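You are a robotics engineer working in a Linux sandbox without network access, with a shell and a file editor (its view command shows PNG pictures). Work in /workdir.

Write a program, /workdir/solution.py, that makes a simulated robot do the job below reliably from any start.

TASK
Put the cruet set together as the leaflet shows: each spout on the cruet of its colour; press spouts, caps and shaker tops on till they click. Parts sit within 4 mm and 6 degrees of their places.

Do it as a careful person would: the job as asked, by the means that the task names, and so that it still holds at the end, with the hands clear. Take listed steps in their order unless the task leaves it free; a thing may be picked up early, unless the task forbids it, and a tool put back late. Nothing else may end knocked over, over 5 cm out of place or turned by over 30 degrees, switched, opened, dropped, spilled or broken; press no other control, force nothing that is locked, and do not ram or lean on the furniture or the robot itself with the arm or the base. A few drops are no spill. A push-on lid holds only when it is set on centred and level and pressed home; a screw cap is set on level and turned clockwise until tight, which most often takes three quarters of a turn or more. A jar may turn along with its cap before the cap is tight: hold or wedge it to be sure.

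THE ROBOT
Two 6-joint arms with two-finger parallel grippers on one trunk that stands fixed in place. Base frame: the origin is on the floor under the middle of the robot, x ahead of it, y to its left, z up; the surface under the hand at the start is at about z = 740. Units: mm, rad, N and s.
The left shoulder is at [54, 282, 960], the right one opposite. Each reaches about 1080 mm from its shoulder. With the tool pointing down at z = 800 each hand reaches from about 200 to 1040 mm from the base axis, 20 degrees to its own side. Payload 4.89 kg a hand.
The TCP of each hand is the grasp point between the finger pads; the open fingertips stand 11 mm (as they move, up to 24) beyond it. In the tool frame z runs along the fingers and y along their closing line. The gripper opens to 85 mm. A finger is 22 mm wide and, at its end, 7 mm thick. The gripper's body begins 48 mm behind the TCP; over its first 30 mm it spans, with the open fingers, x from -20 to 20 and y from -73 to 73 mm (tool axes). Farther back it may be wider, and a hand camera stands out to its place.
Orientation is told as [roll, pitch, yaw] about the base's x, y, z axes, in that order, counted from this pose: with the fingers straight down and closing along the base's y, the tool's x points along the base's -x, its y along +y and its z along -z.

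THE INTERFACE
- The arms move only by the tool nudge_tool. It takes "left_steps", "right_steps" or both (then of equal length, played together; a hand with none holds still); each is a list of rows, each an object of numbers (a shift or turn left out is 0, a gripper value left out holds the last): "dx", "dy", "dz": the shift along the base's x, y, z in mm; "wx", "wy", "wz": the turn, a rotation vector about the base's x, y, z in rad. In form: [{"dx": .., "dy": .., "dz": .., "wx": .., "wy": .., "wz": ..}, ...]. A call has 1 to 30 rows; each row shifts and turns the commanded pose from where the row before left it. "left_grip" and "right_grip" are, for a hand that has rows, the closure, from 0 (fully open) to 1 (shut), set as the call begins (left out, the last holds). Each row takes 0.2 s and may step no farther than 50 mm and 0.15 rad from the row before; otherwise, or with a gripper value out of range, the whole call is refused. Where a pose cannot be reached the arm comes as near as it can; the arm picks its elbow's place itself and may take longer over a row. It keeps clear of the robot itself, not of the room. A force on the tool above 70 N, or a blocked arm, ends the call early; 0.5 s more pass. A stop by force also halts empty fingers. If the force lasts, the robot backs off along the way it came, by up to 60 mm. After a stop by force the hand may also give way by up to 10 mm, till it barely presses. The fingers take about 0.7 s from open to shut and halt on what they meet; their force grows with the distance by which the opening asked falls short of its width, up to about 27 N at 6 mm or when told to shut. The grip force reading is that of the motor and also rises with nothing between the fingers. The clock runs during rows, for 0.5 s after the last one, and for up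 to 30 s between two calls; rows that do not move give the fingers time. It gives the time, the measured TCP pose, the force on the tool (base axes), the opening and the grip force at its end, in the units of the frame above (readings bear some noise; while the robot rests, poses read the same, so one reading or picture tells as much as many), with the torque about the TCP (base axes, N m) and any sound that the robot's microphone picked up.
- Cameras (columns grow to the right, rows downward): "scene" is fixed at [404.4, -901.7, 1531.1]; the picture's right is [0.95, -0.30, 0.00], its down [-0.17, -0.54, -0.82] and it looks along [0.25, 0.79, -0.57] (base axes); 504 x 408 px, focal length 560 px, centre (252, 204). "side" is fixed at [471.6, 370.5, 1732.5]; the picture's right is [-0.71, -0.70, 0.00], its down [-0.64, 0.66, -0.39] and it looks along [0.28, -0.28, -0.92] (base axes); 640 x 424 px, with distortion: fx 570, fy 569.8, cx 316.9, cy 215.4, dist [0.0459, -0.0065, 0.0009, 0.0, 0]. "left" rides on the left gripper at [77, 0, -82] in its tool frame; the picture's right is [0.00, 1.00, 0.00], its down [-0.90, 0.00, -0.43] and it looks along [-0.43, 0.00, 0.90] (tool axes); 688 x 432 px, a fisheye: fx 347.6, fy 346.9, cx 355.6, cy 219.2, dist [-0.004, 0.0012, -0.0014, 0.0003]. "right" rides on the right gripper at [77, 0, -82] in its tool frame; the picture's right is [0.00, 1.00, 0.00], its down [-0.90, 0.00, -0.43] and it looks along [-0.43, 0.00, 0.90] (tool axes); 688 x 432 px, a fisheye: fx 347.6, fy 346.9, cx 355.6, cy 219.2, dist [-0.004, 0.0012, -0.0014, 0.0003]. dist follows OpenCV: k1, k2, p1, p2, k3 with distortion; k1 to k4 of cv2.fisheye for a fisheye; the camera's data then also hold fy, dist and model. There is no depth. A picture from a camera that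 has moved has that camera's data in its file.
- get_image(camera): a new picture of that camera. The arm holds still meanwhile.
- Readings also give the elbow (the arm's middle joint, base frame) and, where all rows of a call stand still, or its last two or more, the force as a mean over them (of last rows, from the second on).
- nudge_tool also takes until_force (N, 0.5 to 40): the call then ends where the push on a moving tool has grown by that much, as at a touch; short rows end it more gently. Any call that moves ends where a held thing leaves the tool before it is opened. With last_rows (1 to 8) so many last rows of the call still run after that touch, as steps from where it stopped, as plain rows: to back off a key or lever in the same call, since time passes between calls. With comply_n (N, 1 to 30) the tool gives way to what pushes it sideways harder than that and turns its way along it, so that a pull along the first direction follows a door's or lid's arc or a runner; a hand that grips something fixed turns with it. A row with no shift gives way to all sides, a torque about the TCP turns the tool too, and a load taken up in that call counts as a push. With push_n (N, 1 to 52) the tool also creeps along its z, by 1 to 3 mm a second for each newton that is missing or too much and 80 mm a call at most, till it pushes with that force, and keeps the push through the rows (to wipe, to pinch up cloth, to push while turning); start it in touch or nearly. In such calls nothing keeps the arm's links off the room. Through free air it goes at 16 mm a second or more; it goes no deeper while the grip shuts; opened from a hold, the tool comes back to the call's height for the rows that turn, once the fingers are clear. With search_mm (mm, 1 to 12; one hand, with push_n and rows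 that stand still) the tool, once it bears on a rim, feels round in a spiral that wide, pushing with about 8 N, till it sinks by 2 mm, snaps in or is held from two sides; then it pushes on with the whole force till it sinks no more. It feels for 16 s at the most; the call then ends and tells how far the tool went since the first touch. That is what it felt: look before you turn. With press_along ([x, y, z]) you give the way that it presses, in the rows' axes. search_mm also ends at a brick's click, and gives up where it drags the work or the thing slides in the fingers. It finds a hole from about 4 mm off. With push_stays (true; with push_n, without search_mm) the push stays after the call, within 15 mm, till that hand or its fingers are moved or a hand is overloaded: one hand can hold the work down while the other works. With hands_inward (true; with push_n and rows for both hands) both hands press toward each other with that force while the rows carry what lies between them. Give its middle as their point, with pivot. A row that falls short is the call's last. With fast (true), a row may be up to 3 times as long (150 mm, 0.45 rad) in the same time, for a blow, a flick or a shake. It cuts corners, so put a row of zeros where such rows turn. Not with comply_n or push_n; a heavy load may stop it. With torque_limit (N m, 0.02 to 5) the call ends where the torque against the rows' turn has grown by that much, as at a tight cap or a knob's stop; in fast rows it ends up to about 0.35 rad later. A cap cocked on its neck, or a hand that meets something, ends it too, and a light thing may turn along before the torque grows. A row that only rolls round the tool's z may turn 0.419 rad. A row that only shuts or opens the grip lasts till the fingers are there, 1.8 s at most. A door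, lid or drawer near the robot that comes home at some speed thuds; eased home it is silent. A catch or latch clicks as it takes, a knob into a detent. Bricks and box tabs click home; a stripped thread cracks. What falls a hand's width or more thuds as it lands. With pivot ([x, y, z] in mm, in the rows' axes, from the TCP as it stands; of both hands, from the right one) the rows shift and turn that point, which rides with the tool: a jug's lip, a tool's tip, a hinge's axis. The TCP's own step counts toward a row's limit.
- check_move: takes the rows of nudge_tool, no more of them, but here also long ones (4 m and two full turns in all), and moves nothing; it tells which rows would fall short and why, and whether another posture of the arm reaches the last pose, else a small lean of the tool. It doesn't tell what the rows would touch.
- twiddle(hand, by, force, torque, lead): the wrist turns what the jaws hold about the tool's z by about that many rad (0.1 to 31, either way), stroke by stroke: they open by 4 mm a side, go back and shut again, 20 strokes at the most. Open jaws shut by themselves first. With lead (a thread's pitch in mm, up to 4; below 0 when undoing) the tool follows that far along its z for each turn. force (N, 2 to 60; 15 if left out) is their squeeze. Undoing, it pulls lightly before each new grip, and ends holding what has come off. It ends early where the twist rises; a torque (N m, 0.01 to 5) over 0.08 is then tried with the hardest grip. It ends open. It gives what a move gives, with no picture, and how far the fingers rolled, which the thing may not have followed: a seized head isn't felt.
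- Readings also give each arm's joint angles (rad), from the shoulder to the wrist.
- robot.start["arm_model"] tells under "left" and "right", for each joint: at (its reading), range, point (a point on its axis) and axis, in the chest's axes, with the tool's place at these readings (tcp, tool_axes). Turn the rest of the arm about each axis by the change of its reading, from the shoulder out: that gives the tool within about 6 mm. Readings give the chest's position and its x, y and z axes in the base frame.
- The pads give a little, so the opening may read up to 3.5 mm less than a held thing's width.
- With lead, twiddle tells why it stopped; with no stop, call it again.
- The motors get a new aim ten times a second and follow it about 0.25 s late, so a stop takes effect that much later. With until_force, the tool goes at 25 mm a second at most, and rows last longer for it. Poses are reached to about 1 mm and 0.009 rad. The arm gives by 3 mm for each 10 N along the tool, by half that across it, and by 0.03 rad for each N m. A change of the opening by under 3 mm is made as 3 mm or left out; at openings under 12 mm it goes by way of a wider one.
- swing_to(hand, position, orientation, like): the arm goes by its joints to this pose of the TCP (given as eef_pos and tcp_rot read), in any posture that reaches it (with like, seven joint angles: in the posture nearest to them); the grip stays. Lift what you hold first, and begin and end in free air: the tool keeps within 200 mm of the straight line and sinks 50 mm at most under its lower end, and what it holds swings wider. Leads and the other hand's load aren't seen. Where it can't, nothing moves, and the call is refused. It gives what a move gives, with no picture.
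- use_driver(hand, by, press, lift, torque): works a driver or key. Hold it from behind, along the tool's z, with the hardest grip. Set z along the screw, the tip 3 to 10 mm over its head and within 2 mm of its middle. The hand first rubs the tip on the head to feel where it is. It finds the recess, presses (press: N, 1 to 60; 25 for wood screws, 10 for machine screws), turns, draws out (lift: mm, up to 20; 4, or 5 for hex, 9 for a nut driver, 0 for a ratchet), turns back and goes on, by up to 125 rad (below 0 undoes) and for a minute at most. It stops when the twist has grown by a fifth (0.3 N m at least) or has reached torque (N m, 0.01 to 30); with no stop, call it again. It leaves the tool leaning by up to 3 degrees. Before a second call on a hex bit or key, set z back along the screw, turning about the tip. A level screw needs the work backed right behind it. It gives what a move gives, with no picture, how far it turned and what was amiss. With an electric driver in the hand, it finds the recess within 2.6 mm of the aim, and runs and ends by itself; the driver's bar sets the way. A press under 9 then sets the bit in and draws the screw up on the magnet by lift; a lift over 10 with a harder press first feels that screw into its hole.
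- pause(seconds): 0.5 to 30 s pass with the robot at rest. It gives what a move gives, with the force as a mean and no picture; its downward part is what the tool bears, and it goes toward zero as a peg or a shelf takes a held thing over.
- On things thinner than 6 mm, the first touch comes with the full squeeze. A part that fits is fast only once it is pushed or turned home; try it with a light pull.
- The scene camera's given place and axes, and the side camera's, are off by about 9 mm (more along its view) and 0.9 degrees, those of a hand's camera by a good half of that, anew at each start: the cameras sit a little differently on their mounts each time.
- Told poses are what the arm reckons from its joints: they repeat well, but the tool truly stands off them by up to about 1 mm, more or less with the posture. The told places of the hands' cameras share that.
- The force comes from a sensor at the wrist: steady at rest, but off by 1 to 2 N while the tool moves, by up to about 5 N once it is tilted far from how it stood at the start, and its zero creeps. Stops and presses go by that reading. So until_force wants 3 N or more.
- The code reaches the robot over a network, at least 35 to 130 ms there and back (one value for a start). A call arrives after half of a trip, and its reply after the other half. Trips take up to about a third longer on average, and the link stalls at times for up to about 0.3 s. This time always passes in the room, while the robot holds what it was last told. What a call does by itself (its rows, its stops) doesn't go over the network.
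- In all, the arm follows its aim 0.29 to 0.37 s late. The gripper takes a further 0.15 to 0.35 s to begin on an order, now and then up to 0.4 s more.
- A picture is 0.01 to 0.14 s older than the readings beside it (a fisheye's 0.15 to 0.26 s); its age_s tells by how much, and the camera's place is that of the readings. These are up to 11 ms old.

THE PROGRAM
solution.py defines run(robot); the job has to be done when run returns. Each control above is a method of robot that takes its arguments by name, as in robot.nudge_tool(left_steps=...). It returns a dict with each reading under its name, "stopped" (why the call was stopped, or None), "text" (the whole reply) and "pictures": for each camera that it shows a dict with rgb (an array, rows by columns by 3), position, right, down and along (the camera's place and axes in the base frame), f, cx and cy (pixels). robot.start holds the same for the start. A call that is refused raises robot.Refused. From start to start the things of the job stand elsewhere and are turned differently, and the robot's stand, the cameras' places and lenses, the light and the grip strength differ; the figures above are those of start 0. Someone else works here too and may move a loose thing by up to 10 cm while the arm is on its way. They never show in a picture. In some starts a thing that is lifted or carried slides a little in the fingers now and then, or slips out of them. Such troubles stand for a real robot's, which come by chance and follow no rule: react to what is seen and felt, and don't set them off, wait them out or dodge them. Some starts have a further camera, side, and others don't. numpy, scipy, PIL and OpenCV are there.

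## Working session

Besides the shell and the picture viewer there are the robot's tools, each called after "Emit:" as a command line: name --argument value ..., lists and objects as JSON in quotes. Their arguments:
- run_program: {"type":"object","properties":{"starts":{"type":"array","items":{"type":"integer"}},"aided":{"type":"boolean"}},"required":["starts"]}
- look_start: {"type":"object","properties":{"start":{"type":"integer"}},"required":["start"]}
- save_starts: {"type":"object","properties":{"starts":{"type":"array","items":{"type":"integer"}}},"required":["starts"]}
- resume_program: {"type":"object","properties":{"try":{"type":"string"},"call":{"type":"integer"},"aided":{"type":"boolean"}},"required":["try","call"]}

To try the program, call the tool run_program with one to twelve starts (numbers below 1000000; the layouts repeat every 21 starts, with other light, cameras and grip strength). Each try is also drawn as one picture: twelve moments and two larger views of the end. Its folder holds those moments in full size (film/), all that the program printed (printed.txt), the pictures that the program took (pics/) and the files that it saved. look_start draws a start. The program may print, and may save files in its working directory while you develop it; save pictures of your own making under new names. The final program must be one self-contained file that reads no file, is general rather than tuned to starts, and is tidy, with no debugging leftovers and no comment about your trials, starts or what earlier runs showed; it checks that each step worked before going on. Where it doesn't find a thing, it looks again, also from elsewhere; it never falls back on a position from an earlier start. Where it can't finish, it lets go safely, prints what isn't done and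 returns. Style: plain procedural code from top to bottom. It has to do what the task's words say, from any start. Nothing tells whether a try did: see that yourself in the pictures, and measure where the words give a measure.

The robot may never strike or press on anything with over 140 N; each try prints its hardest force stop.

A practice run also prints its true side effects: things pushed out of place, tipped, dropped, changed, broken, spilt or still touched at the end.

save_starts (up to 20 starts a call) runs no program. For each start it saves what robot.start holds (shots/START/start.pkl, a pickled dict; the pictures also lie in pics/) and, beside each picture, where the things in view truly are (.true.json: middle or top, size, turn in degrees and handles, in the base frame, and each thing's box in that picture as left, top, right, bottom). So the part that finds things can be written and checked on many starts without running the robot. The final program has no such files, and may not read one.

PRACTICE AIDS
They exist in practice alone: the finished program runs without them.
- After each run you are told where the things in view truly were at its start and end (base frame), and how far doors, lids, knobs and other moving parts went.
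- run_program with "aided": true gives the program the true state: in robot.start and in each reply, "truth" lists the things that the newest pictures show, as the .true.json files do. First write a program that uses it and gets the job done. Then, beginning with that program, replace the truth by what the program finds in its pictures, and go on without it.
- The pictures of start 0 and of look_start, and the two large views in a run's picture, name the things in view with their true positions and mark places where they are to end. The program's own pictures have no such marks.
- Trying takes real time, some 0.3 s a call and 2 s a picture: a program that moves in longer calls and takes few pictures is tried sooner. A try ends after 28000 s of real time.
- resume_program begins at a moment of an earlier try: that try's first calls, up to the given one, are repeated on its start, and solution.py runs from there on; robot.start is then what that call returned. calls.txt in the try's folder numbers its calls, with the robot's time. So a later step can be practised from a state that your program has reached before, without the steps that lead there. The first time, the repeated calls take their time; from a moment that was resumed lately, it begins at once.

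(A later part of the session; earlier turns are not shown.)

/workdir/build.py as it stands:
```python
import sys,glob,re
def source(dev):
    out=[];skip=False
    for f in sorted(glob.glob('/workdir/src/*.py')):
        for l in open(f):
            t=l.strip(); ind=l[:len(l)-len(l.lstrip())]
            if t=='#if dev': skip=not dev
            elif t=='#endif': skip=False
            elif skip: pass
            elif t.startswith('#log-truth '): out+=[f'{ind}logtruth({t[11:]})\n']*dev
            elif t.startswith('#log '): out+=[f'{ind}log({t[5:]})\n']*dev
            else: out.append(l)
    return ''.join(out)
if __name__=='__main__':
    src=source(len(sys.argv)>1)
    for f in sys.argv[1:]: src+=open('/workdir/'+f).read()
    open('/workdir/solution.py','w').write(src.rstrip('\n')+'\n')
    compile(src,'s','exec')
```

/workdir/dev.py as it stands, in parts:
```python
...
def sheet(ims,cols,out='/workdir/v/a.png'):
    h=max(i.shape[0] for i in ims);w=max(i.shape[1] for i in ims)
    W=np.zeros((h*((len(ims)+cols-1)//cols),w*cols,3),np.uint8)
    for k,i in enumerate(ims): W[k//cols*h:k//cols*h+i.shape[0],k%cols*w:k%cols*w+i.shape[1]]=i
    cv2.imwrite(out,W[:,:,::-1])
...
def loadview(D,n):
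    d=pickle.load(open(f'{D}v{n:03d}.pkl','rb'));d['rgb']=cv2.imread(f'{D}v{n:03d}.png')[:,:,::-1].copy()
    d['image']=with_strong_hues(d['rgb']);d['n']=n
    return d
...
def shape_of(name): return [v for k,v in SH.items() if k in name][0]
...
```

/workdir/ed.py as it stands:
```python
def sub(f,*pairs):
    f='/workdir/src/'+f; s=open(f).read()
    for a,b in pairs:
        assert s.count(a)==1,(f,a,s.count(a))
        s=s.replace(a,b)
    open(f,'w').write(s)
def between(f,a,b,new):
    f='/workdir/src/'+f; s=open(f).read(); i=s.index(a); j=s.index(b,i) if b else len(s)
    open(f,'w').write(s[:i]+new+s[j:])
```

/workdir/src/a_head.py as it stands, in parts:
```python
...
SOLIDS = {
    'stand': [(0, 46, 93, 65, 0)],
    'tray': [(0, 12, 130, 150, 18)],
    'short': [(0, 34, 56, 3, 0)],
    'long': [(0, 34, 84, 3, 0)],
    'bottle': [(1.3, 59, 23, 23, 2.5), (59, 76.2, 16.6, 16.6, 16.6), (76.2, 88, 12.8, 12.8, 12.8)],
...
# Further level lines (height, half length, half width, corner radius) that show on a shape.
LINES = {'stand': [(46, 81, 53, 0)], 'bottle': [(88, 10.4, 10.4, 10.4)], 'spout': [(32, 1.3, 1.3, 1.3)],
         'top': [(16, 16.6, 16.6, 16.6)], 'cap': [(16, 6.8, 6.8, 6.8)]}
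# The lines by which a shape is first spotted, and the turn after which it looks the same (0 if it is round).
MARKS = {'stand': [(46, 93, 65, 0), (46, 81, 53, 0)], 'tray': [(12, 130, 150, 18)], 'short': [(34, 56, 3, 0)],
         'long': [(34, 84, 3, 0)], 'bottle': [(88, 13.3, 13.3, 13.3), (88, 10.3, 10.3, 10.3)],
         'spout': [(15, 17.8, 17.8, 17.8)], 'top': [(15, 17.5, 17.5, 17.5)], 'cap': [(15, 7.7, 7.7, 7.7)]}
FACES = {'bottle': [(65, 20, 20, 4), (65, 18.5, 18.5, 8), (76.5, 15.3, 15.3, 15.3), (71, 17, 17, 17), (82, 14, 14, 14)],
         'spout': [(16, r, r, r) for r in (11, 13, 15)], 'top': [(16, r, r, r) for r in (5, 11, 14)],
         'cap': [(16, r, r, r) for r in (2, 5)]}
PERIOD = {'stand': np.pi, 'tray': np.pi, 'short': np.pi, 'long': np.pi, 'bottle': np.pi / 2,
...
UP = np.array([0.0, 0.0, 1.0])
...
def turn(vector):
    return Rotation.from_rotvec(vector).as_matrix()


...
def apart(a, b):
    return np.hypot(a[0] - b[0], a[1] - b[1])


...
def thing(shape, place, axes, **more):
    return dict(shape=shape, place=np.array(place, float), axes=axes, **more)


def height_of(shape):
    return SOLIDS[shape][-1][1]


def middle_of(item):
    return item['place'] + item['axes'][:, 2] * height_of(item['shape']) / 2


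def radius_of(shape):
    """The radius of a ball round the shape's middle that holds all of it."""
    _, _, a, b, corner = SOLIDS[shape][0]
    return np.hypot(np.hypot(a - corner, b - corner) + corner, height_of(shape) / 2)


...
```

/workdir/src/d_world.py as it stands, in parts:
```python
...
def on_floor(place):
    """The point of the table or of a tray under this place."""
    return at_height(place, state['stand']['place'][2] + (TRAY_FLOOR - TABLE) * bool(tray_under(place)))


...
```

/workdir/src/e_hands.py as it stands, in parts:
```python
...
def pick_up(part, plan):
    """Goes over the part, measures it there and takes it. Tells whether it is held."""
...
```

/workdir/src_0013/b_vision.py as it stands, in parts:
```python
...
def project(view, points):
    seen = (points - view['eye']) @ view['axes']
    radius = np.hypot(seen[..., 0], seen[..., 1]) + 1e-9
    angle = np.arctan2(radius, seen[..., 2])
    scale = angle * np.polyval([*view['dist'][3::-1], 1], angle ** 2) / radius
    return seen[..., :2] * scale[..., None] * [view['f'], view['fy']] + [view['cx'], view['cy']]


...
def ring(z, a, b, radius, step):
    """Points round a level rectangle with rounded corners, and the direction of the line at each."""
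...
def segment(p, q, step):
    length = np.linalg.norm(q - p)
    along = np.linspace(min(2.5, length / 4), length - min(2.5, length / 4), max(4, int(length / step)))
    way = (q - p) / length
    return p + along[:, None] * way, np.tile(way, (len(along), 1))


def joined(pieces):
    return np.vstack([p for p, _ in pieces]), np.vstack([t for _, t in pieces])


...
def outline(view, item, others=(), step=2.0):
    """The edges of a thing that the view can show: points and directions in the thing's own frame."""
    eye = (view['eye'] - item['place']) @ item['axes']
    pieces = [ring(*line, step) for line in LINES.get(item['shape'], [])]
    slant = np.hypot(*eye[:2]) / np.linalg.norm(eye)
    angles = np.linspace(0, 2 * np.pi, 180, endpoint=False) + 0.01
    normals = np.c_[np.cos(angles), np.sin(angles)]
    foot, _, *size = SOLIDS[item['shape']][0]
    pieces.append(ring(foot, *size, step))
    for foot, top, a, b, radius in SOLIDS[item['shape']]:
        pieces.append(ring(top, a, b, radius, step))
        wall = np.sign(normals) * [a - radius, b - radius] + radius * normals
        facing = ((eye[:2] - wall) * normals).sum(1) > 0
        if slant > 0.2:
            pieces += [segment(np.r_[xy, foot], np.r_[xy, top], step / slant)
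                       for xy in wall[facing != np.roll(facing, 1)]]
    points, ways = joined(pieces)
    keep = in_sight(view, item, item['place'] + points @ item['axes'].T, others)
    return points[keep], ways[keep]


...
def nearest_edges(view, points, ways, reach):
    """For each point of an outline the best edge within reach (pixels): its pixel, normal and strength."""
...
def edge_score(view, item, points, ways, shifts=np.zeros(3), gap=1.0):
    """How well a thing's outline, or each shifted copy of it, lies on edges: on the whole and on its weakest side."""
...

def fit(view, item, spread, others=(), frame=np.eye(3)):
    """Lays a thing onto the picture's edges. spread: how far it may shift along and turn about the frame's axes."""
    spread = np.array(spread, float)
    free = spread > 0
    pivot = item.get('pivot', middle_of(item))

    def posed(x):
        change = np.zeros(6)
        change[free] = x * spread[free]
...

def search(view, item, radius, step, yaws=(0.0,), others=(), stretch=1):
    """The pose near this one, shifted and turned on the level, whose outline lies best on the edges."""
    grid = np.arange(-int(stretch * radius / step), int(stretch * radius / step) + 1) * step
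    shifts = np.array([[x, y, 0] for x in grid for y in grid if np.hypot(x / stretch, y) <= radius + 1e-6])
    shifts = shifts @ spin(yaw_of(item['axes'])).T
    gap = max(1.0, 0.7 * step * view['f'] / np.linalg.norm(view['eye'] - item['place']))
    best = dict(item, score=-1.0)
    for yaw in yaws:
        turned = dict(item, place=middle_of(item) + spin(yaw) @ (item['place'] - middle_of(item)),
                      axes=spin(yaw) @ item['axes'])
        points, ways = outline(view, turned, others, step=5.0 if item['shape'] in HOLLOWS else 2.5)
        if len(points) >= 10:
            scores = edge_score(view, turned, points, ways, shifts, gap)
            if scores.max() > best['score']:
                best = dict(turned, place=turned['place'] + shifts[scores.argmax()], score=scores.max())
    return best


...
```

```bash
cd /workdir && python3 digest.py 018 42 "red bottle" 60 calls; cat digest.py summ.py dev.py ed.py
```

```text
===== red bottle
PLAN {'yaw': 5.50, 'pitch': 0, 'along': 0, 'turn': 4.71, 'cost': 0.13}
 #208 t=351.1 n=10 d=[-185.4 -154.4 -12.8] {'left_grip': 0.45} p=[670.3,-69.0,877.0] F=[-0.5,0.5,0.5] w=46.8 
v46#209 PICK bottle [670.49 -69.28 743.99] yaw 44.6 score 0.47 n 247 [0.11 -0.21 0.]
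 #210 t=352.6 n=3 d=[0.2 -0.3 -13.8] p=[670.3,-69.1,863.7] F=[-0.2,0.0,0.4] w=46.8 
 #211 t=354.7 n=6 d=[0.1 -0.1 -29.2] {'until_force': 8} p=[670.7,-69.2,834.2] F=[-0.2,0.1,0.8] w=46.8 
 #212 t=356.7 n=1 d=[0. 0. 0.] {'left_grip': 1.0} p=[670.8,-69.3,834.3] F=[-0.3,0.0,1.0] w=33.6 
 #213 t=358.1 n=3 d=[0. 0. 14.] p=[670.5,-69.3,847.9] F=[0.0,0.3,-1.6] w=33.6 
LOST bottle [767.3 153.6 902.5]
 #214 t=360.9 n=14 d=[96.9 222.4 52.] p=[767.3,153.6,902.5] F=[0.3,0.4,0.6] w=0.0 stopped in row 12: the held thing left the tool; the commanded pose is now the measured one
 #215 t=362.9 n=6 d=[-8.3 1.5 50.7] {'left_grip': 0.0} p=[759.2,154.9,953.5] F=[-0.2,0.2,-0.1] w=85.2 
v47#216  #217 t=365.9 n=11 d=[41.7 27.9 -4.7] {'left_grip': 0.0} p=[800.9,182.9,948.3] F=[-0.8,0.1,1.1] w=85.2 
v48#218  cand bottle [770.81 152.79 739.99] yaw 51.1 score 0.27 n 214 [1.14 -0.05 -0.23] False
 cand bottle [867.83 80.08 739.99] yaw 52.0 score 0.23 n 13 [0.35 -0.68 -0.4] False
 cand bottle [730.8 105.6 739.99] yaw 52.1 score 0.16 n 0 [-0.29 0.47 -0.25] False
 cand bottle [766.48 151.06 739.99] yaw 50.9 score 0.15 n 208 [1.09 -0.03 -0.3] False
 cand bottle [775.29 77.54 739.99] yaw 52.3 score 0.14 n 53 [0.04 0.16 -1.16] False
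 cand bottle [735.15 104.63 739.99] yaw 46.3 score 0.10 n 17 [-0.46 0.54 -0.37] False
 cand bottle [623.52 51.95 743.99] yaw 0.0 score 0.02 n 259 [-0.33 0.08 0.03] True
 cand bottle [591.33 19.31 743.99] yaw 29.9 score 0.01 n 185 [-0.17 0.12 -0.02] False
 cand bottle [946.68 14.38 739.99] yaw 7.6 score -0.05 n 265 [0.12 -0.1 -0.09] True
 cand bottle [826.3 111.1 739.99] yaw 67.0 score -0.07 n 8 [0.14 -0.26 -0.51] False
 cand spout [602.16 9.96 743.99] yaw 0.0 score 0.22 n 160 [-0.4 0.5 0.02] True
 cand spout [560.69 -30.25 743.99] yaw 0.0 score 0.12 n 145 [1.15 -0.05 -0.14] True
 cand spout [798.01 257.51 743.99] yaw 0.0 score 0.07 n 156 [0.01 0.02 0.49] True
 cand spout [800.65 258.95 743.99] yaw 0.0 score 0.05 n 152 [0. 0.03 0.5] True
 cand spout [930.44 49.05 739.99] yaw 0.0 score -0.02 n 20 [0.33 -0.38 -0.33] True
 cand spout [766.63 153.47 739.99] yaw 0.0 score -0.05 n 112 [1.34 -0.12 -0.58] False
 cand spout [767.28 164.02 739.99] yaw 0.0 score -0.07 n 103 [1.12 -0.07 -0.22] False
 cand spout [858.8 8.1 739.99] yaw 0.0 score -0.15 n 0 [0.37 -0.87 -0.5] False
LOOSE blue spout [602.16 9.96 743.99] yaw 0.0 score 0.22 n 160 [-0.4 0.5 0.02]
LOOSE brown spout [474.37 -72.35 743.99] yaw 0.0 score 0.39 n 136 [0.38 -0.17 -0.16]
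LOOSE red spout [560.26 -29.68 743.99] yaw 0.0 score 0.39 n 162 [1.17 -0.06 0.05]
LOOSE yellow spout [490.69 -139.01 743.99] yaw 0.0 score 0.37 n 162 [0.23 -0.95 0.48]
 #219 t=372.8 n=18 d=[-203.9 -286.2 4.7] {'left_grip': 0.0} p=[596.4,-103.1,953.3] F=[-0.4,0.2,0.3] w=85.2 
v49#220  #221 t=375.8 n=11 d=[47.9 -16.4 -4.6] {'left_grip': 0.0} p=[644.3,-120.4,948.1] F=[-1.4,0.0,0.6] w=85.2 
v50#222 TRAY teal tray [599.77 -111.16 739.99] yaw 44.3 score 0.61 n 484 [-1.09 -0.35 0.]
 cand bottle [782.94 80.85 739.99] yaw 7.1 score 0.04 n 20 [0.12 0. -0.73] False
 cand bottle [586.42 7.53 743.99] yaw -0.1 score 0.02 n 233 [-0.34 0.21 0.11] False
 cand bottle [512.61 -131.14 743.99] yaw 0.2 score 0.00 n 247 [-0.32 -0.18 0.18] False
 cand bottle [560.31 -30.95 743.99] yaw 89.4 score -0.00 n 208 [-0.1 0.01 0.04] False
 cand bottle [589.62 -1.54 743.99] yaw 21.5 score -0.00 n 219 [-0.34 0.15 0.07] False
 cand bottle [496.95 -62.15 743.99] yaw 6.8 score -0.03 n 250 [-0.3 0.01 0.17] False
 cand bottle [501.27 -79.23 743.99] yaw 59.9 score -0.03 n 243 [-0.28 0.01 0.18] True
 cand bottle [598.88 -20.12 743.99] yaw 8.5 score -0.03 n 245 [-0.35 0.11 0.02] True
 cand bottle [800.77 -98.53 739.99] yaw 14.9 score -0.04 n 249 [0.3 -0.22 -0.34] True
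 cand bottle [509.03 -111.1 743.99] yaw 7.4 score -0.05 n 268 [-0.31 -0.08 0.24] True
 cand bottle [567.54 -50.42 743.99] yaw 67.3 score -0.06 n 272 [-0.28 0.02 0.14] False
 cand spout [473.94 -72.17 743.99] yaw 0.0 score 0.38 n 164 [0.32 -0.13 -0.23] True
 cand spout [474.2 -72.34 743.99] yaw 0.0 score 0.38 n 163 [0.32 -0.13 -0.23] False
 cand spout [560.45 -29.74 743.99] yaw 0.0 score 0.38 n 112 [1.2 -0.07 -0.12] True
 cand spout [560.32 -29.59 743.99] yaw 0.0 score 0.37 n 162 [1.2 -0.08 -0.12] False
 cand spout [490.45 -138.63 743.99] yaw 0.0 score 0.37 n 163 [0.22 -0.9 0.36] True
 cand spout [490.57 -138.93 743.99] yaw 0.0 score 0.37 n 164 [0.22 -0.89 0.36] False
 cand spout [601.88 11.03 743.99] yaw 0.0 score 0.29 n 161 [-0.41 0.48 0.07] True
 cand spout [601.62 11.24 743.99] yaw 0.0 score 0.29 n 164 [-0.41 0.48 0.06] False
import sys,re
# digest.py run start "step name" : compact log of one step
L=open(f'/workdir/runs/{sys.argv[1]}_start{sys.argv[2]}/log.txt').read().split('\n')
on=False;n=0;lim=int(sys.argv[4]) if len(sys.argv)>4 else 60
calls=len(sys.argv)>5
for l in L:
    if l.startswith('====='): on=l[6:]==sys.argv[3]
    if on and (calls or not l.startswith('  #') or 'VIEW' in l or 'heard' in l or ('stopped' in l and 'TOUCH' not in l)):
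        l=re.sub(r'\s+',' ',l).replace('[ ','[').replace(' ]',']').replace('stand stand','stand')
        l=re.sub(r'^ #(\d+) VIEW (\d+)',r'v\2#\1',l)
        if not calls: l=re.sub(r'^(stand|SUPPORT \w+|PICK \w+) \[.*?\]',r'\1',l)
        print(l,end=' ' if l.startswith('v') else '\n'); n+=1
        if n>lim: break
import sys,re,glob
# one line per start: only the unusual things
for D in sorted(glob.glob('/workdir/runs/%s_*/'%sys.argv[1])):
    L=open(D+'log.txt').read().split('\n'); steps=[];cur=None
    for l in L:
        if l.startswith('====='): cur=[l[6:],[]]; steps.append(cur)
        elif cur: cur[1].append(l)
    out=[]
    for name,ls in steps:
        picks=[l for l in ls if l.startswith('PICK')]; touch=[l.split('[')[0].split()[-1] for l in ls if l.startswith('TOUCH')]
        notes=[]
        if len(picks)!=1: notes.append('picks '+','.join(re.search(r'score (\S+)',l)[1] for l in picks))
        if len(touch)!=1: notes.append('touch '+','.join(touch))
        notes+=['LOST' for l in ls if l.startswith('LOST')]+['noclick' for l in ls if l.startswith('PRESSED False') and 'divider' not in name and 'bottle' not in name]
        notes+=['restand' for l in ls if l.startswith('stand again')][:1]+['resurvey' for l in ls if l.startswith('LOOSE')][:1]+['thud' for l in ls if 'thud' in l]
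        notes+=['FORCE' for l in ls if 'stopped' in l and 'TOUCH' not in l and 'left the tool' not in l]+['reach' for l in ls if 'out of reach' in l][:1]
        notes+=['low '+l.split()[0]+re.search(r'score (\S+)',l)[1] for l in ls if l.startswith(('RESULT','SUPPORT')) and float(re.search(r'score (\S+)',l)[1])<0.17]
        notes+=[l for l in ls if l.startswith('NOTE')]
        if notes and name!='end': out.append(name+': '+' '.join(notes))
    print(D.split('_')[-1][5:-1],'|',len(steps),'|','; '.join(out),'|',open(D+'printed.txt').read().strip()[:150])
import glob,pickle,json,os,numpy as np,cv2
from build import source as _src
def source(): return _src(True)
def log(*a): print(*a)
G={'__name__':'sol'}
G['log']=lambda *a: VERB[0] and print(*a)
VERB=[True]
G['show']=lambda f: f"{f['shape']} {f['place']} yaw {np.degrees(G['yaw_of'](f['axes'])):.1f} score {f['score']:.2f} n {f.get('count')}"
exec(compile(source(),'sol','exec'),G)
globals().update({k:v for k,v in G.items() if not k.startswith('__')})
state['mount']=np.zeros(6)
def oldview(f):
    p=pickle.load(open(f,'rb'));l=p['last']
    return make_view({k:v for k,v in p.items() if k not in('last','reply')},l['left_eef_pos'],l['left_gripper_width'])
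def draw(view,things,scale=2,mask=False,crop=None):
    im=cv2.resize(view['rgb'],None,fx=scale,fy=scale,interpolation=cv2.INTER_CUBIC)
    if mask:
        m=cv2.resize(clear_mask(view),None,fx=scale,fy=scale)>.5
        cs,_=cv2.findContours(m.astype(np.uint8),cv2.RETR_LIST,cv2.CHAIN_APPROX_NONE);cv2.drawContours(im,cs,-1,(0,255,0),1)
    for t in things:
        pts,_=outline(view,t,t.get('others',()))
        for u in project(view,t['place']+pts@t['axes'].T): cv2.circle(im,tuple(np.round(((u+.5)*scale-.5)*16).astype(int)),14,(255,0,255),-1,cv2.LINE_AA,4)
    if crop is not None:
        c=np.round(project(view,crop[0])*scale).astype(int);h=crop[1]*scale
        im=cv2.getRectSubPix(im,(2*h,2*h),(float(c[0]),float(c[1])))
    return im
def sheet(ims,cols,out='/workdir/v/a.png'):
    h=max(i.shape[0] for i in ims);w=max(i.shape[1] for i in ims)
    W=np.zeros((h*((len(ims)+cols-1)//cols),w*cols,3),np.uint8)
    for k,i in enumerate(ims): W[k//cols*h:k//cols*h+i.shape[0],k%cols*w:k%cols*w+i.shape[1]]=i
    cv2.imwrite(out,W[:,:,::-1])
def lastrun(start=None): return sorted(glob.glob('/workdir/runs/*_start'+('*' if start is None else str(start))))[-1]+'/'
def loadview(D,n):
    d=pickle.load(open(f'{D}v{n:03d}.pkl','rb'));d['rgb']=cv2.imread(f'{D}v{n:03d}.png')[:,:,::-1].copy()
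    d['image']=with_strong_hues(d['rgb']);d['n']=n
    return d
np.set_printoptions(precision=2,suppress=True,linewidth=170)

def shot(k,cam):
    s=pickle.load(open(f'/workdir/shots/{k}/start.pkl','rb'))
    return make_view(s['pictures'][cam],s[cam+'_eef_pos'],85.2)
SH={'stand':'stand','short':'short','long':'long','spout cap':'cap','spout':'spout','cruet':'bottle','shaker':'bottle'}
def shape_of(name): return [v for k,v in SH.items() if k in name][0]
def truths(k):
    T={}
    for f in glob.glob(f'/workdir/shots/{k}/pics/*.true.json'):
        for t in json.load(open(f))['things']: T[(t['name'],tuple(t['centre']))]=thing(shape_of(t['name']),[*t['centre'][:2],t['foot_top_z'][0]],spin(np.radians(t['yaw'])),name=t['name'])
    return list(T.values())
def sub(f,*pairs):
    f='/workdir/src/'+f; s=open(f).read()
    for a,b in pairs:
        assert s.count(a)==1,(f,a,s.count(a))
        s=s.replace(a,b)
    open(f,'w').write(s)
def between(f,a,b,new):
    f='/workdir/src/'+f; s=open(f).read(); i=s.index(a); j=s.index(b,i) if b else len(s)
    open(f,'w').write(s[:i]+new+s[j:])
```

```bash
cd /workdir && cp -r src src_0018 && ls runs/018_start42 | head -30 && cat exp6.py && ls runs/017_start34 | tail -30
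```

```text
calls.txt
film
film.png
log.txt
pics
printed.txt
solution.py
v001.pkl
v001.png
v002.pkl
v002.png
v003.pkl
v003.png
v004.pkl
v004.png
v005.pkl
v005.png
v006.pkl
v006.png
v007.pkl
v007.png
v008.pkl
v008.png
v009.pkl
v009.png
v010.pkl
v010.png
v011.pkl
v011.png
v012.pkl

def run(robot):
    state.update(robot=robot, reply=robot.start, mount=np.zeros(6), held=None, clicked=False, stand=None, trays={}, loose=[], seated=[], slid=0.0)
    take_hand('right'); move((np.array([330.0, -420.0, 1150.0]), tool_axes(0))); take_hand('left')
    find_stand(robot); find_trays()
    for name, shapes in (('teal', ('bottle', 'spout')), ('grey', ('long', 'short', 'top', 'cap'))): survey(state['trays'][name]['place'], shapes)
    rng=np.random.default_rng(int(abs(reading('eef_pos')[0])))
    for step in STEPS[::-1]:
        log('=====',step['name'])
        parts=[p for p in state['loose'] if (p['shape'],p['colour'])==(step['shape'],step.get('colour'))]
        if not parts or step['name'] in ('black bottle','blue bottle'): continue
        part=parts[0]; st=dict(step,on='stand',foot=(0,0,step['foot'][2]+88*(step['shape'] in LIDS)))
        plan=plan_grasp(part,st)
        if not plan or not pick_up(part,plan): continue
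        h=clear_height()+8*(step['shape'] in LIDS); f=rng.uniform(0.1,0.75)
        goal=state['place']+f*(state['stand']['place']-state['place'])
        travel(drawn_in(at_height(goal,h),state['axes']),state['axes'],h)
        state['held']=None; p=reading('eef_pos')
        shift(at_height(state['stand']['place']-p,0)*0.3,**grip(GRIPS[step['shape']][1]+5))
        send([np.zeros(6)]*4)
        v=look_at(at_height(p,744),260)
        log('DROP',step['name'],p,[(t['name'][:14],t['centre'],t['tilt']) for t in state['reply']['truth'] if shape_of_(t['name'])==step['shape'] and apart(t['centre'],p)<200 and (t['tilt'] or apart(t['centre'],p)<70)])
    for c in (state['stand']['place'],*[t['place'] for t in state['trays'].values()],*[(t['place']+state['stand']['place'])/2 for t in state['trays'].values()]):
        look_at(c,310,0,.05); look_at(c,310,.9,.3)
def shape_of_(name): return [v for k,v in {'stand':'stand','short':'short','long':'long','spout cap':'cap','spout':'spout','cruet':'bottle','shaker':'bottle'}.items() if k in name][0]
v039.pkl
v039.png
v040.pkl
v040.png
v041.pkl
v041.png
v042.pkl
v042.png
v043.pkl
v043.png
v044.pkl
v044.png
v045.pkl
v045.png
v046.pkl
v046.png
v047.pkl
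v047.png
v048.pkl
v048.png
v049.pkl
v049.png
v050.pkl
v050.png
v051.pkl
v051.png
v052.pkl
v052.png
v053.pkl
v053.png
```

View /workdir/runs/018_start42/v047.png

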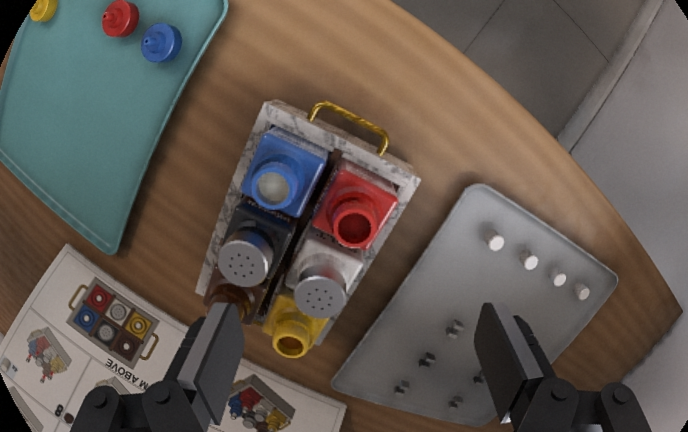

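```bash
cd /workdir
for s in 34 36 44; do echo == $s; grep -E "^(DROP|=====)" runs/017_start$s/log.txt | grep DROP | cut -c1-230; done; python3 - <<'E'
from dev import *
for s in (34,36,44):
    D=f'/workdir/runs/017_start{s}/'; n=len(glob.glob(D+'v*.pkl'))
    T={}
    for k in range(n-9,n+1):
        v=loadview(D,k)
        for t in v['truth']: T[(t['name'],tuple(t['centre']))]=t
    print(s,n)
    for t in T.values(): print('  ',t['name'],t['centre'],t['yaw'],t['tilt'],t['foot_top_z'])
print(t)
E
```

```text
== 34
DROP red spout cap [469.2 669.5 882.2] [('white spout ca', [481.0, 614.0, 748.0], 180)]
DROP yellow spout cap [494.5 595.9 882.2] [('white spout ca', [481.0, 614.0, 748.0], 180)]
DROP blue spout cap [483.  701.9 882. ] [('white spout ca', [506.0, 657.0, 751.0], 132), ('white spout ca', [481.0, 614.0, 748.0], 180)]
DROP brown spout cap [458.9 730.9 881.9] [('white spout ca', [497.0, 657.0, 748.0], 90), ('white spout ca', [482.0, 685.0, 748.0], 90), ('white spout ca', [481.0, 614.0, 748.0], 180)]
DROP red spout [451.5 364.5 882.2] []
DROP yellow spout [481.  376.2 882.3] [('yellow cruet s', [545.0, 431.0, 753.0], 132)]
DROP blue spout [436.7 381.  882.5] [('blue cruet spo', [335.0, 400.0, 753.0], 133), ('yellow cruet s', [545.0, 431.0, 753.0], 132)]
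DROP brown spout [484.6 392.3 882.7] [('brown cruet sp', [501.0, 430.0, 756.0], 0), ('blue cruet spo', [335.0, 400.0, 753.0], 133), ('yellow cruet s', [545.0, 431.0, 753.0], 132)]
DROP red bottle [514.2 389.5 946.3] [('red ketchup cr', [499.0, 374.0, 776.0], 77)]
DROP yellow bottle [562.5 245.  947. ] [('blue vinegar c', [571.0, 229.0, 788.0], 0), ('red ketchup cr', [499.0, 374.0, 776.0], 77)]
DROP brown bottle [564.6 390.7 946.6] [('brown soy crue', [665.0, 411.0, 763.0], 90), ('red ketchup cr', [496.0, 374.0, 776.0], 77)]
DROP white shaker top [519.7 622.5 882.4] []
DROP black shaker top [495.2 659.9 882.1] []
DROP long divider [587.7 675.  890.7] [('long divider', [585.0, 658.0, 766.0], 7)]
DROP short divider 2 [521.2 733.7 891.8] [('short divider', [551.0, 789.0, 761.0], 180)]
== 36
DROP red spout cap [901.3 152.7 881.5] [('white spout ca', [888.0, 126.0, 752.0], 0)]
DROP yellow spout cap [855.  150.9 882.2] [('white spout ca', [888.0, 126.0, 752.0], 0), ('white spout ca', [840.0, 102.0, 748.0], 0)]
DROP blue spout cap [836.5 195.9 882.4] []
DROP brown spout cap [836.9  50.2 882. ] [('white spout ca', [816.0, 5.0, 748.0], 90), ('white spout ca', [840.0, 102.0, 748.0], 0)]
DROP red spout [ 546.6 -121.1  882.5] [('blue cruet spo', [561.0, -86.0, 760.0], 0)]
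DROP yellow spout [ 559.9 -159.3  881.6] []
DROP blue spout [717.9 -72.3 881.7] [('blue cruet spo', [741.0, -71.0, 768.0], 0)]
DROP brown spout [ 669.2 -104.6  882.2] [('brown cruet sp', [673.0, -146.0, 762.0], 88)]
DROP red bottle [ 727.1 -104.3  946.1] [('red ketchup cr', [797.0, -55.0, 775.0], 90)]
DROP yellow bottle [ 696.  -193.4  948.7] [('brown soy crue', [689.0, -219.0, 788.0], 0), ('yellow patis c', [733.0, -144.0, 784.0], 51), ('red ketchup cr', [797.0, -55.0, 775.0], 90)]
DROP brown bottle [ 721.  -168.8  946.3] [('brown soy crue', [669.0, -254.0, 767.0], 90), ('yellow patis c', [735.0, -146.0, 784.0], 51), ('red ketchup cr', [797.0, -55.0, 775.0], 90)]
DROP white shaker top [847.3  37.4 881.5] []
DROP white bottle [ 691.2 -136.4  946.7] [('brown soy crue', [669.0, -254.0, 767.0], 90), ('yellow patis c', [739.0, -152.0, 783.0], 54), ('red ketchup cr', [797.0, -55.0, 775.0], 90), ('square salt sh', [666.0, -104.0, 771.0], 90
DROP short divider 2 [904.2  55.2 893.3] [('short divider', [900.0, 63.0, 753.0], 90)]
DROP short divider 1 [897.7  95.2 892.1] [('short divider', [898.0, 52.0, 759.0], 91), ('short divider', [901.0, 63.0, 752.0], 90)]
== 44
DROP red spout cap [798.6 142.1 881.7] []
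DROP yellow spout cap [863.6 227.3 881.8] [('white spout ca', [863.0, 220.0, 752.0], 180)]
DROP blue spout cap [855.3 206.4 881.6] [('white spout ca', [845.0, 191.0, 752.0], 0), ('white spout ca', [863.0, 220.0, 752.0], 180)]
DROP brown spout cap [905.3 267.  881.1] [('white spout ca', [893.0, 248.0, 752.0], 0), ('white spout ca', [863.0, 220.0, 752.0], 180)]
DROP red spout [574.7 -90.  881.5] [('blue cruet spo', [544.0, -100.0, 760.0], 0)]
DROP yellow spout [ 526.8 -130.6  882.3] [('blue cruet spo', [542.0, -99.0, 760.0], 0), ('yellow cruet s', [622.0, -127.0, 760.0], 153)]
DROP blue spout [568.3 -82.3 882.3] [('blue cruet spo', [601.0, -57.0, 756.0], 0), ('yellow cruet s', [622.0, -127.0, 760.0], 153)]
DROP brown spout [648.3 -38.2 882.3] [('brown cruet sp', [673.0, 6.0, 765.0], 133), ('blue cruet spo', [601.0, -57.0, 756.0], 0), ('yellow cruet s', [622.0, -127.0, 760.0], 153)]
DROP red bottle [ 629.5 -151.5  946.8] [('red ketchup cr', [683.0, -142.0, 771.0], 107)]
DROP yellow bottle [ 667.3 -108.6  947.9] [('yellow patis c', [601.0, -127.0, 773.0], 103), ('red ketchup cr', [686.0, -146.0, 771.0], 108)]
DROP brown bottle [ 685.8 -161.4  947.4] [('brown soy crue', [778.0, -94.0, 763.0], 90), ('yellow patis c', [601.0, -127.0, 773.0], 103), ('red ketchup cr', [685.0, -150.0, 772.0], 113)]
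DROP white shaker top [795.3  98.4 882.7] []
DROP black shaker top [877.9 180.  881.5] []
DROP white bottle [645.1 -98.4 947.3] [('brown soy crue', [778.0, -94.0, 763.0], 90), ('yellow patis c', [595.0, -130.0, 772.0], 101), ('red ketchup cr', [697.0, -154.0, 771.0], 110), ('square salt sh', [674.0, -80.0, 784.0], 0)]
DROP short divider 2 [892.7 142.8 893.3] [('short divider', [889.0, 148.0, 754.0], 97)]
34 53
   marble cruet stand [548.0, 509.0, 763.0] 175.0 0 [740.0, 786.0]
   short divider [551.0, 789.0, 761.0] 79.0 180 [744.0, 778.0]
   short divider [566.0, 815.0, 761.0] -97.0 0 [744.0, 778.0]
   long divider [585.0, 658.0, 766.0] -99.0 7 [740.0, 793.0]
   brown soy cruet [665.0, 411.0, 763.0] 35.0 90 [740.0, 787.0]
   blue vinegar cruet [571.0, 228.0, 788.0] -93.0 0 [744.0, 832.0]
   yellow patis cruet [491.0, 282.0, 788.0] 9.0 0 [744.0, 832.0]
   red ketchup cruet [496.0, 374.0, 776.0] -92.0 77 [739.0, 812.0]
   square salt shaker [483.0, 229.0, 788.0] -96.0 0 [744.0, 832.0]
   square pepper shaker [498.0, 151.0, 788.0] -161.0 0 [744.0, 832.0]
   brown cruet spout [416.0, 429.0, 756.0] -25.0 0 [740.0, 772.0]
   white spout cap [474.0, 670.0, 748.0] 171.0 90 [738.0, 758.0]
   blue cruet spout [335.0, 400.0, 753.0] -169.0 133 [729.0, 777.0]
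   white spout cap [469.0, 689.0, 748.0] 83.0 90 [736.0, 759.0]
   yellow cruet spout [561.0, 423.0, 757.0] 90.0 90 [735.0, 779.0]
   white spout cap [481.0, 614.0, 748.0] 81.0 180 [740.0, 756.0]
36 52
   marble cruet stand [787.0, -67.0, 763.0] 146.0 0 [740.0, 786.0]
   short divider [898.0, 52.0, 759.0] -142.0 91 [751.0, 768.0]
   short divider [901.0, 63.0, 752.0] -151.0 90 [744.0, 761.0]
   long divider [1003.0, 81.0, 761.0] -156.0 0 [744.0, 778.0]
   brown soy cruet [669.0, -254.0, 767.0] 98.0 90 [744.0, 791.0]
   blue vinegar cruet [618.0, -301.0, 788.0] -162.0 0 [744.0, 832.0]
   yellow patis cruet [739.0, -152.0, 783.0] -136.0 54 [738.0, 828.0]
   red ketchup cruet [797.0, -55.0, 775.0] 4.0 90 [752.0, 799.0]
   square salt shaker [666.0, -104.0, 771.0] -134.0 90 [739.0, 803.0]
   square pepper shaker [518.0, -261.0, 788.0] 132.0 0 [744.0, 832.0]
   brown cruet spout [642.0, -153.0, 757.0] 152.0 132 [730.0, 784.0]
   white spout cap [888.0, 126.0, 752.0] -143.0 0 [744.0, 760.0]
   blue cruet spout [731.0, -71.0, 768.0] -140.0 0 [752.0, 784.0]
   white spout cap [800.0, 491.0, 8.0] 92.0 90 [-2.0, 18.0]
   yellow cruet spout [512.0, -99.0, 760.0] -89.0 0 [744.0, 776.0]
   white spout cap [840.0, 102.0, 748.0] -169.0 0 [740.0, 756.0]
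44 51
   marble cruet stand [713.0, 14.0, 763.0] 169.0 0 [740.0, 786.0]
   short divider [889.0, 148.0, 754.0] 173.0 97 [744.0, 763.0]
   short divider [1029.0, 176.0, 761.0] -134.0 0 [744.0, 778.0]
   long divider [1069.0, 138.0, 761.0] -134.0 0 [744.0, 778.0]
   brown soy cruet [778.0, -94.0, 763.0] 11.0 90 [740.0, 787.0]
   blue vinegar cruet [622.0, -289.0, 788.0] -132.0 0 [744.0, 832.0]
   yellow patis cruet [595.0, -130.0, 772.0] 165.0 101 [738.0, 806.0]
   red ketchup cruet [697.0, -154.0, 771.0] -70.0 110 [730.0, 812.0]
   square salt shaker [674.0, -80.0, 784.0] -107.0 0 [740.0, 828.0]
   square pepper shaker [509.0, -294.0, 788.0] -132.0 0 [744.0, 832.0]
   brown cruet spout [673.0, 6.0, 765.0] 103.0 133 [737.0, 793.0]
   white spout cap [893.0, 248.0, 752.0] -138.0 0 [744.0, 760.0]
   blue cruet spout [547.0, -9.0, 756.0] 39.0 0 [740.0, 772.0]
   white spout cap [845.0, 191.0, 752.0] -142.0 0 [744.0, 760.0]
   yellow cruet spout [233.0, -189.0, 18.0] 121.0 90 [-4.0, 40.0]
   white spout cap [863.0, 220.0, 752.0] 46.0 180 [744.0, 760.0]
{'name': 'white spout cap', 'centre': [863.0, 220.0, 752.0], 'size': [16.0, 16.0, 16.0], 'yaw': 46.0, 'tilt': 180, 'foot_top_z': [744.0, 760.0]}
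```

```bash
cd /workdir && cat > t7.py <<'E'
from dev import *
ims=[]
for s in (34,36,44):
    D=f'/workdir/runs/017_start{s}/'; n=len(glob.glob(D+'v*.pkl'))
    V=[loadview(D,k) for k in range(n-9,n+1)]
    T={}
    for v in V:
        for t in v['truth']: T[(t['name'],tuple(t['centre']))]=t
    for t in T.values():
        if t['centre'][2]<700 or 'stand' in t['name']: continue
        if t['tilt']<3 and 'cap' not in t['name']: continue
        c=np.array(t['centre'])
        v=min(V,key=lambda v:np.linalg.norm(project(v,c)-[355,170]))
        h=22 if 'cap' in t['name'] else 35 if 'spout' in t['name'] else 80
        u=project(v,c); im=cv2.resize(cv2.getRectSubPix(v['rgb'],(2*h,2*h),(float(u[0]),float(u[1]))),(200,200),interpolation=cv2.INTER_CUBIC)
        cv2.putText(im,f"{s} {t['tilt']}",(2,14),0,.5,(255,0,255),1); ims.append(im)
sheet(ims,7)
E
python3 t7.py
```

```text
(no output)
```

View /workdir/v/a.png

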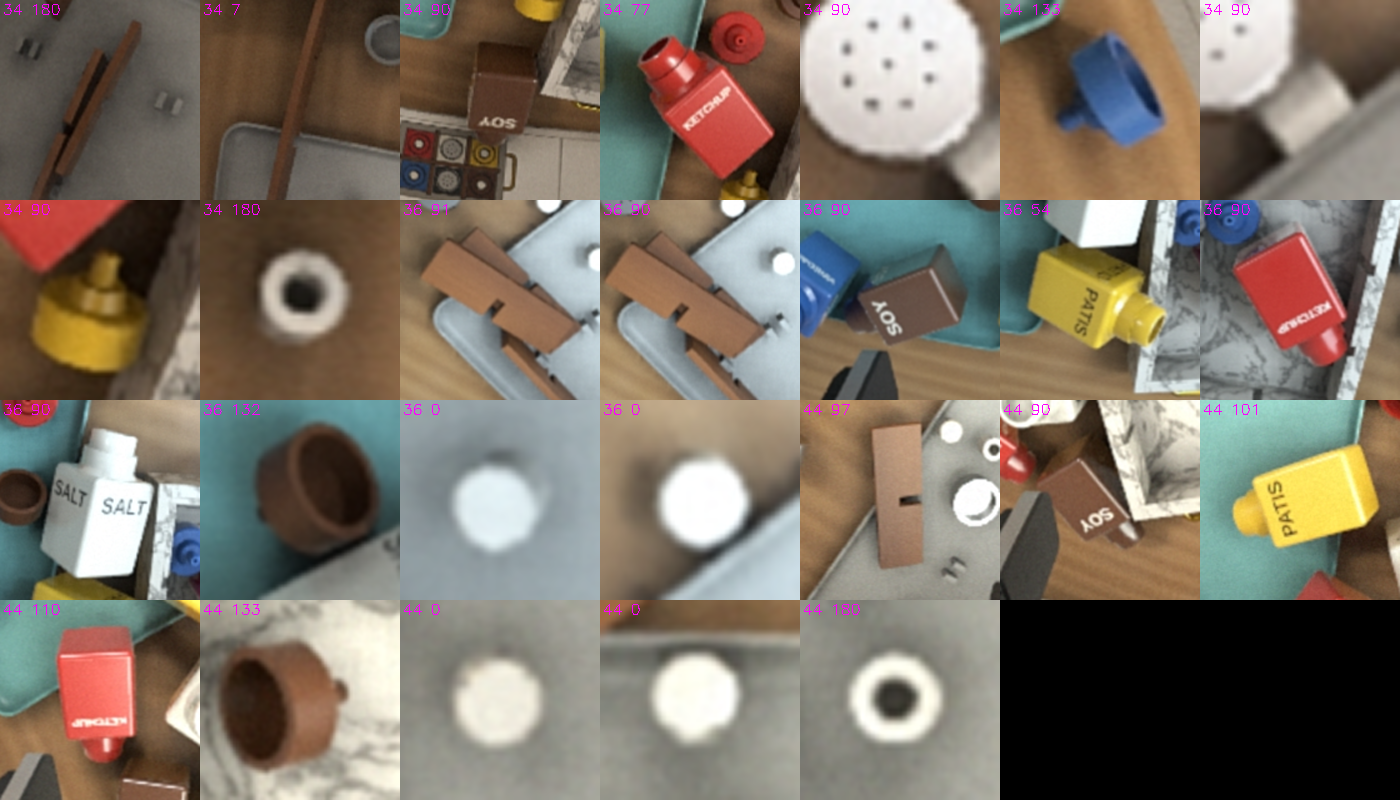

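```bash
cd /workdir && python3 - <<'E'
from ed import *
between('b_vision.py','def fit(view','def search(','''def fit(views, item, spread, others=(), frame=np.eye(3), reaches=(4, 2.5, 1.5)):
    """Lays a thing onto the edges in the views. spread: how far it may shift along and turn about the frame's axes."""
    spread = np.array(spread, float)
    free = spread > 0
    pivot = item.get('pivot', middle_of(item))

    def posed(x):
        change = np.zeros(6)
        change[free] = x * spread[free]
        rotation = turn(frame @ change[3:])
        return pivot + frame @ change[:3] + rotation @ (item['place'] - pivot), rotation @ item['axes']

    outlines = [(view, *outline(view, item, others)) for view in views]
    outlines = [(view, points, ways) for view, points, ways in outlines if len(points) >= 12]
    if not outlines:
        return dict(item, score=0.0, count=0)
    x = np.zeros(free.sum())
    for reach in reaches:
        p, r = posed(x)
        edges, normals, strength = map(np.concatenate, zip(*[nearest_edges(view, p + points @ r.T, ways @ r.T, reach)
                                                             for view, points, ways in outlines]))

        def misses(y):
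            q, s = posed(y)
            pixels = np.vstack([project(view, q + points @ s.T) for view, points, _ in outlines])
            return ((pixels - edges) * normals).sum(1)
        now = misses(x)
        slopes = np.array([misses(x + 1e-3 * e) - now for e in np.eye(len(x))]).T / 1e-3
        for _ in range(4):
            weights = strength ** 2 / (1 + (now / (0.3 * reach)) ** 2)
            change = -np.linalg.solve(slopes.T * weights @ slopes + np.eye(len(x)), slopes.T * weights @ now + x)
            x, now = x + change, now + slopes @ change
    found = dict(item, place=posed(x)[0], axes=posed(x)[1], count=len(edges))
    scores = [edge_score(view, found, points, ways) for view, points, ways in outlines]
    return dict(found, score=float(min(scores) - 0.12 * (len(views) - len(outlines))))


''')
import re
for f in ('b_vision.py','d_world.py','e_hands.py'):
    s=open('src/'+f).read()
    s=re.sub(r'(?<![\w])fit\((view|each), ',r'fit([\1], ',s)
    open('src/'+f,'w').write(s)
sub('a_head.py',("""LINES = {'stand': [(46, 81, 53, 0)], 'bottle': [(88, 10.4, 10.4, 10.4)], 'spout': [(32, 1.3, 1.3, 1.3)],
         'top': [(16, 16.6, 16.6, 16.6)], 'cap': [(16, 6.8, 6.8, 6.8)]}
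""","""LINES = {'stand': [(46, 81, 53, 0)], 'bottle': [(88, 10.4, 10.4, 10.4)],
         'spout': [(32, 1.3, 1.3, 1.3), (0, 14.3, 14.3, 14.3)], 'top': [(16, 16.6, 16.6, 16.6), (0, 14.3, 14.3, 14.3)],
         'cap': [(16, 6.8, 6.8, 6.8), (0, 4.2, 4.2, 4.2)]}
# The sides of the dividers' notches (place along the divider, foot, top).
NOTCHES = {'short': [(x, 17, 34) for x in (-3.5, 3.5)], 'long': [(x, 0, 17) for x in (-31.5, -24.5, 24.5, 31.5)]}
# The turns by which a shape may come to rest when it falls.
TUMBLES = {'short': [(1.57, 0, 0)], 'long': [(1.57, 0, 0)], 'bottle': [(0, 1.57, 0)],
           'spout': [(0, 1.57, 0), (0, 2.31, 0)], 'top': [(0, 1.57, 0), (0, 3.14, 0)], 'cap': [(0, 1.57, 0), (0, 3.14, 0)]}
"""),("""def height_of(shape):""","""def upright(item):
    return item['axes'][2, 2] > 0.9


def height_of(shape):"""))
sub('b_vision.py',("""    points, ways = joined(pieces)
    keep = in_sight""","""    if not upright(item):
        pieces += [segment(np.array([x, y, foot]), np.array([x, y, top]), step / 2)
                   for x, foot, top in NOTCHES.get(item['shape'], []) for y in (-3, 3)]
    points, ways = joined(pieces)
    keep = in_sight"""))
E
grep -n "fit(" src/*.py | cut -c1-170
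cat > t8.py <<'E'
from dev import *
import time,sys
def rim_points(item):
    return item['place']+joined([ring(z,*s[2:],4) for s in SOLIDS[item['shape']] for z in s[:2]])[0]@item['axes'].T
def rested(item,floor):
    return dict(item,place=item['place']+(floor-rim_points(item)[:,2].min())*UP)
def fallen(views,shape,centre,others,verbose=False):
    found=[]
    step={'cap':2.0,'top':3.0,'spout':3.0}.get(shape,4.0)
    for k,(x,y) in enumerate([(x,y) for x in range(-160,161,64) for y in range(-160,161,64) if np.hypot(x,y)<190]):
        for tumble in TUMBLES[shape]:
            item=thing(shape,np.zeros(3),turn(tumble)); p=centre+[x,y,0]
            item=rested(dict(item,place=p-middle_of(item)),742)
            yaws=np.arange(0,2*np.pi,1.6*step/radius_of(shape)) if tumble[1]<3 else [0]
            for view in views[:1]:
                g=search(view,item,46,step,yaws)
                if g['score']>0: found.append(g)
    found.sort(key=lambda t:-t['score'])
    return found
def refine(views,g,others):
    for r in ((9,6),(6,4),(4,2.5,1.5)):
        g=fit(views,g,[5,5,5,.15,.15,.15],others,reaches=r)
    return g
if __name__=='__main__':
  res=[]
  for s in (34,36,44):
    D=f'/workdir/runs/017_start{s}/'; n=len(glob.glob(D+'v*.pkl'))
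    V=[loadview(D,k) for k in range(n-9,n+1)]
    T={}
    for v in V:
        for t in v['truth']: T[(t['name'],tuple(t['centre']))]=t
    st=V[0]['state']; C=[st['stand']['place'],*[t['place'] for t in st['trays'].values()],*[(t['place']+st['stand']['place'])/2 for t in st['trays'].values()]]
    cache={}
    for t in T.values():
        if t['centre'][2]<700 or 'stand' in t['name'] or t['tilt']<20: continue
        c=np.array(t['centre']); k=np.argmin([apart(c,x) for x in C]); views=V[2*k:2*k+2]; shape=shape_of(t['name'])
        t0=time.time()
        if (k,shape) not in cache: cache[k,shape]=fallen(views,shape,C[k],[])
        res.append((s,t,k,shape,cache[k,shape]))
        print(s,t['name'],t['tilt'],'%.0fs'%(time.time()-t0),[(i,round(g['score'],2),round(apart(middle_of(g),c))) for i,g in enumerate(cache[k,shape]) if apart(middle_of(g),c)<20][:3],'best %.2f'%cache[k,shape][0]['score'],flush=True)
  pickle.dump(res,open('coarse.pkl','wb'))
E
time python3 t8.py
```

```text
src/b_vision.py:167:def fit(views, item, spread, others=(), frame=np.eye(3), reaches=(4, 2.5, 1.5)):
src/b_vision.py:225:    return fit([view], found, [2, 2, 0, 0, 0, 0.05 if PERIOD[item['shape']] else 0], others)
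src/b_vision.py:246:            own = fit([view], own, [5, 5, 5, 0.01, 0.01, 0.05])
src/d_world.py:39:        stand = max((fit([view], guess, [5, 5, 5, 0, 0, 0.05]) for guess in guesses), key=lambda item: item['score'])
src/d_world.py:58:    near, moved = fit([view], old, [1, 1, 0, 0, 0, 0.01], others), measure(view, old, 6, others, (-0.02, 0, 0.02))
src/d_world.py:128:            fits = [fit([each], guess, [0.7, 0.7, 0, 0, 0, 0.01 * bool(PERIOD[shape])], others) for each in views]
src/e_hands.py:143:    found = fit([view], guess, [0.4, 0.5, 0.7, 0, 0, 0.006], frame=expected['axes'])
src/e_hands.py:166:    return fit([view], best[1], [0.4, 0.3, 1, 0, 0.004, 0.02 * (len(twists) > 1)], frame=frame)
34 short divider 180 54s [] best 0.32
34 brown soy cruet 90 62s [(1, np.float32(0.32), 3), (4, np.float32(0.2), 2)] best 0.36
34 red ketchup cruet 77 62s [(17, np.float32(0.16), 2)] best 0.27
34 white spout cap 90 30s [(10, np.float32(0.22), 18), (14, np.float32(0.2), 12), (16, np.float32(0.18), 20)] best 0.48
34 blue cruet spout 133 84s [(28, np.float32(0.18), 20), (42, np.float32(0.14), 18)] best 0.38
34 white spout cap 90 0s [(16, np.float32(0.18), 1), (24, np.float32(0.13), 1), (32, np.float32(0.11), 2)] best 0.48
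34 yellow cruet spout 90 0s [(27, np.float32(0.19), 17), (30, np.float32(0.18), 18), (50, np.float32(0.12), 7)] best 0.38
34 white spout cap 180 0s [(0, np.float32(0.48), 1), (11, np.float32(0.22), 5)] best 0.48
36 short divider 91 55s [(0, np.float32(0.3), 8), (1, np.float32(0.3), 8)] best 0.30
36 short divider 90 0s [(0, np.float32(0.3), 15), (1, np.float32(0.3), 15)] best 0.30
36 brown soy cruet 90 56s [(4, np.float32(0.24), 1), (5, np.float32(0.24), 1), (9, np.float32(0.18), 12)] best 0.39
36 yellow patis cruet 54 0s [(19, np.float32(0.15), 15), (22, np.float32(0.14), 19)] best 0.39
36 red ketchup cruet 90 50s [(2, np.float32(0.25), 6), (4, np.float32(0.23), 7), (8, np.float32(0.18), 13)] best 0.34
36 square salt shaker 90 0s [(14, np.float32(0.16), 13)] best 0.39
36 brown cruet spout 132 55s [(0, np.float32(0.38), 4), (2, np.float32(0.32), 2), (38, np.float32(0.16), 7)] best 0.38
44 short divider 97 40s [(0, np.float32(0.35), 3)] best 0.35
Still running in the background as job /tmp/bash_jobs.1000/eb497862ee53 (pid 5744).
```

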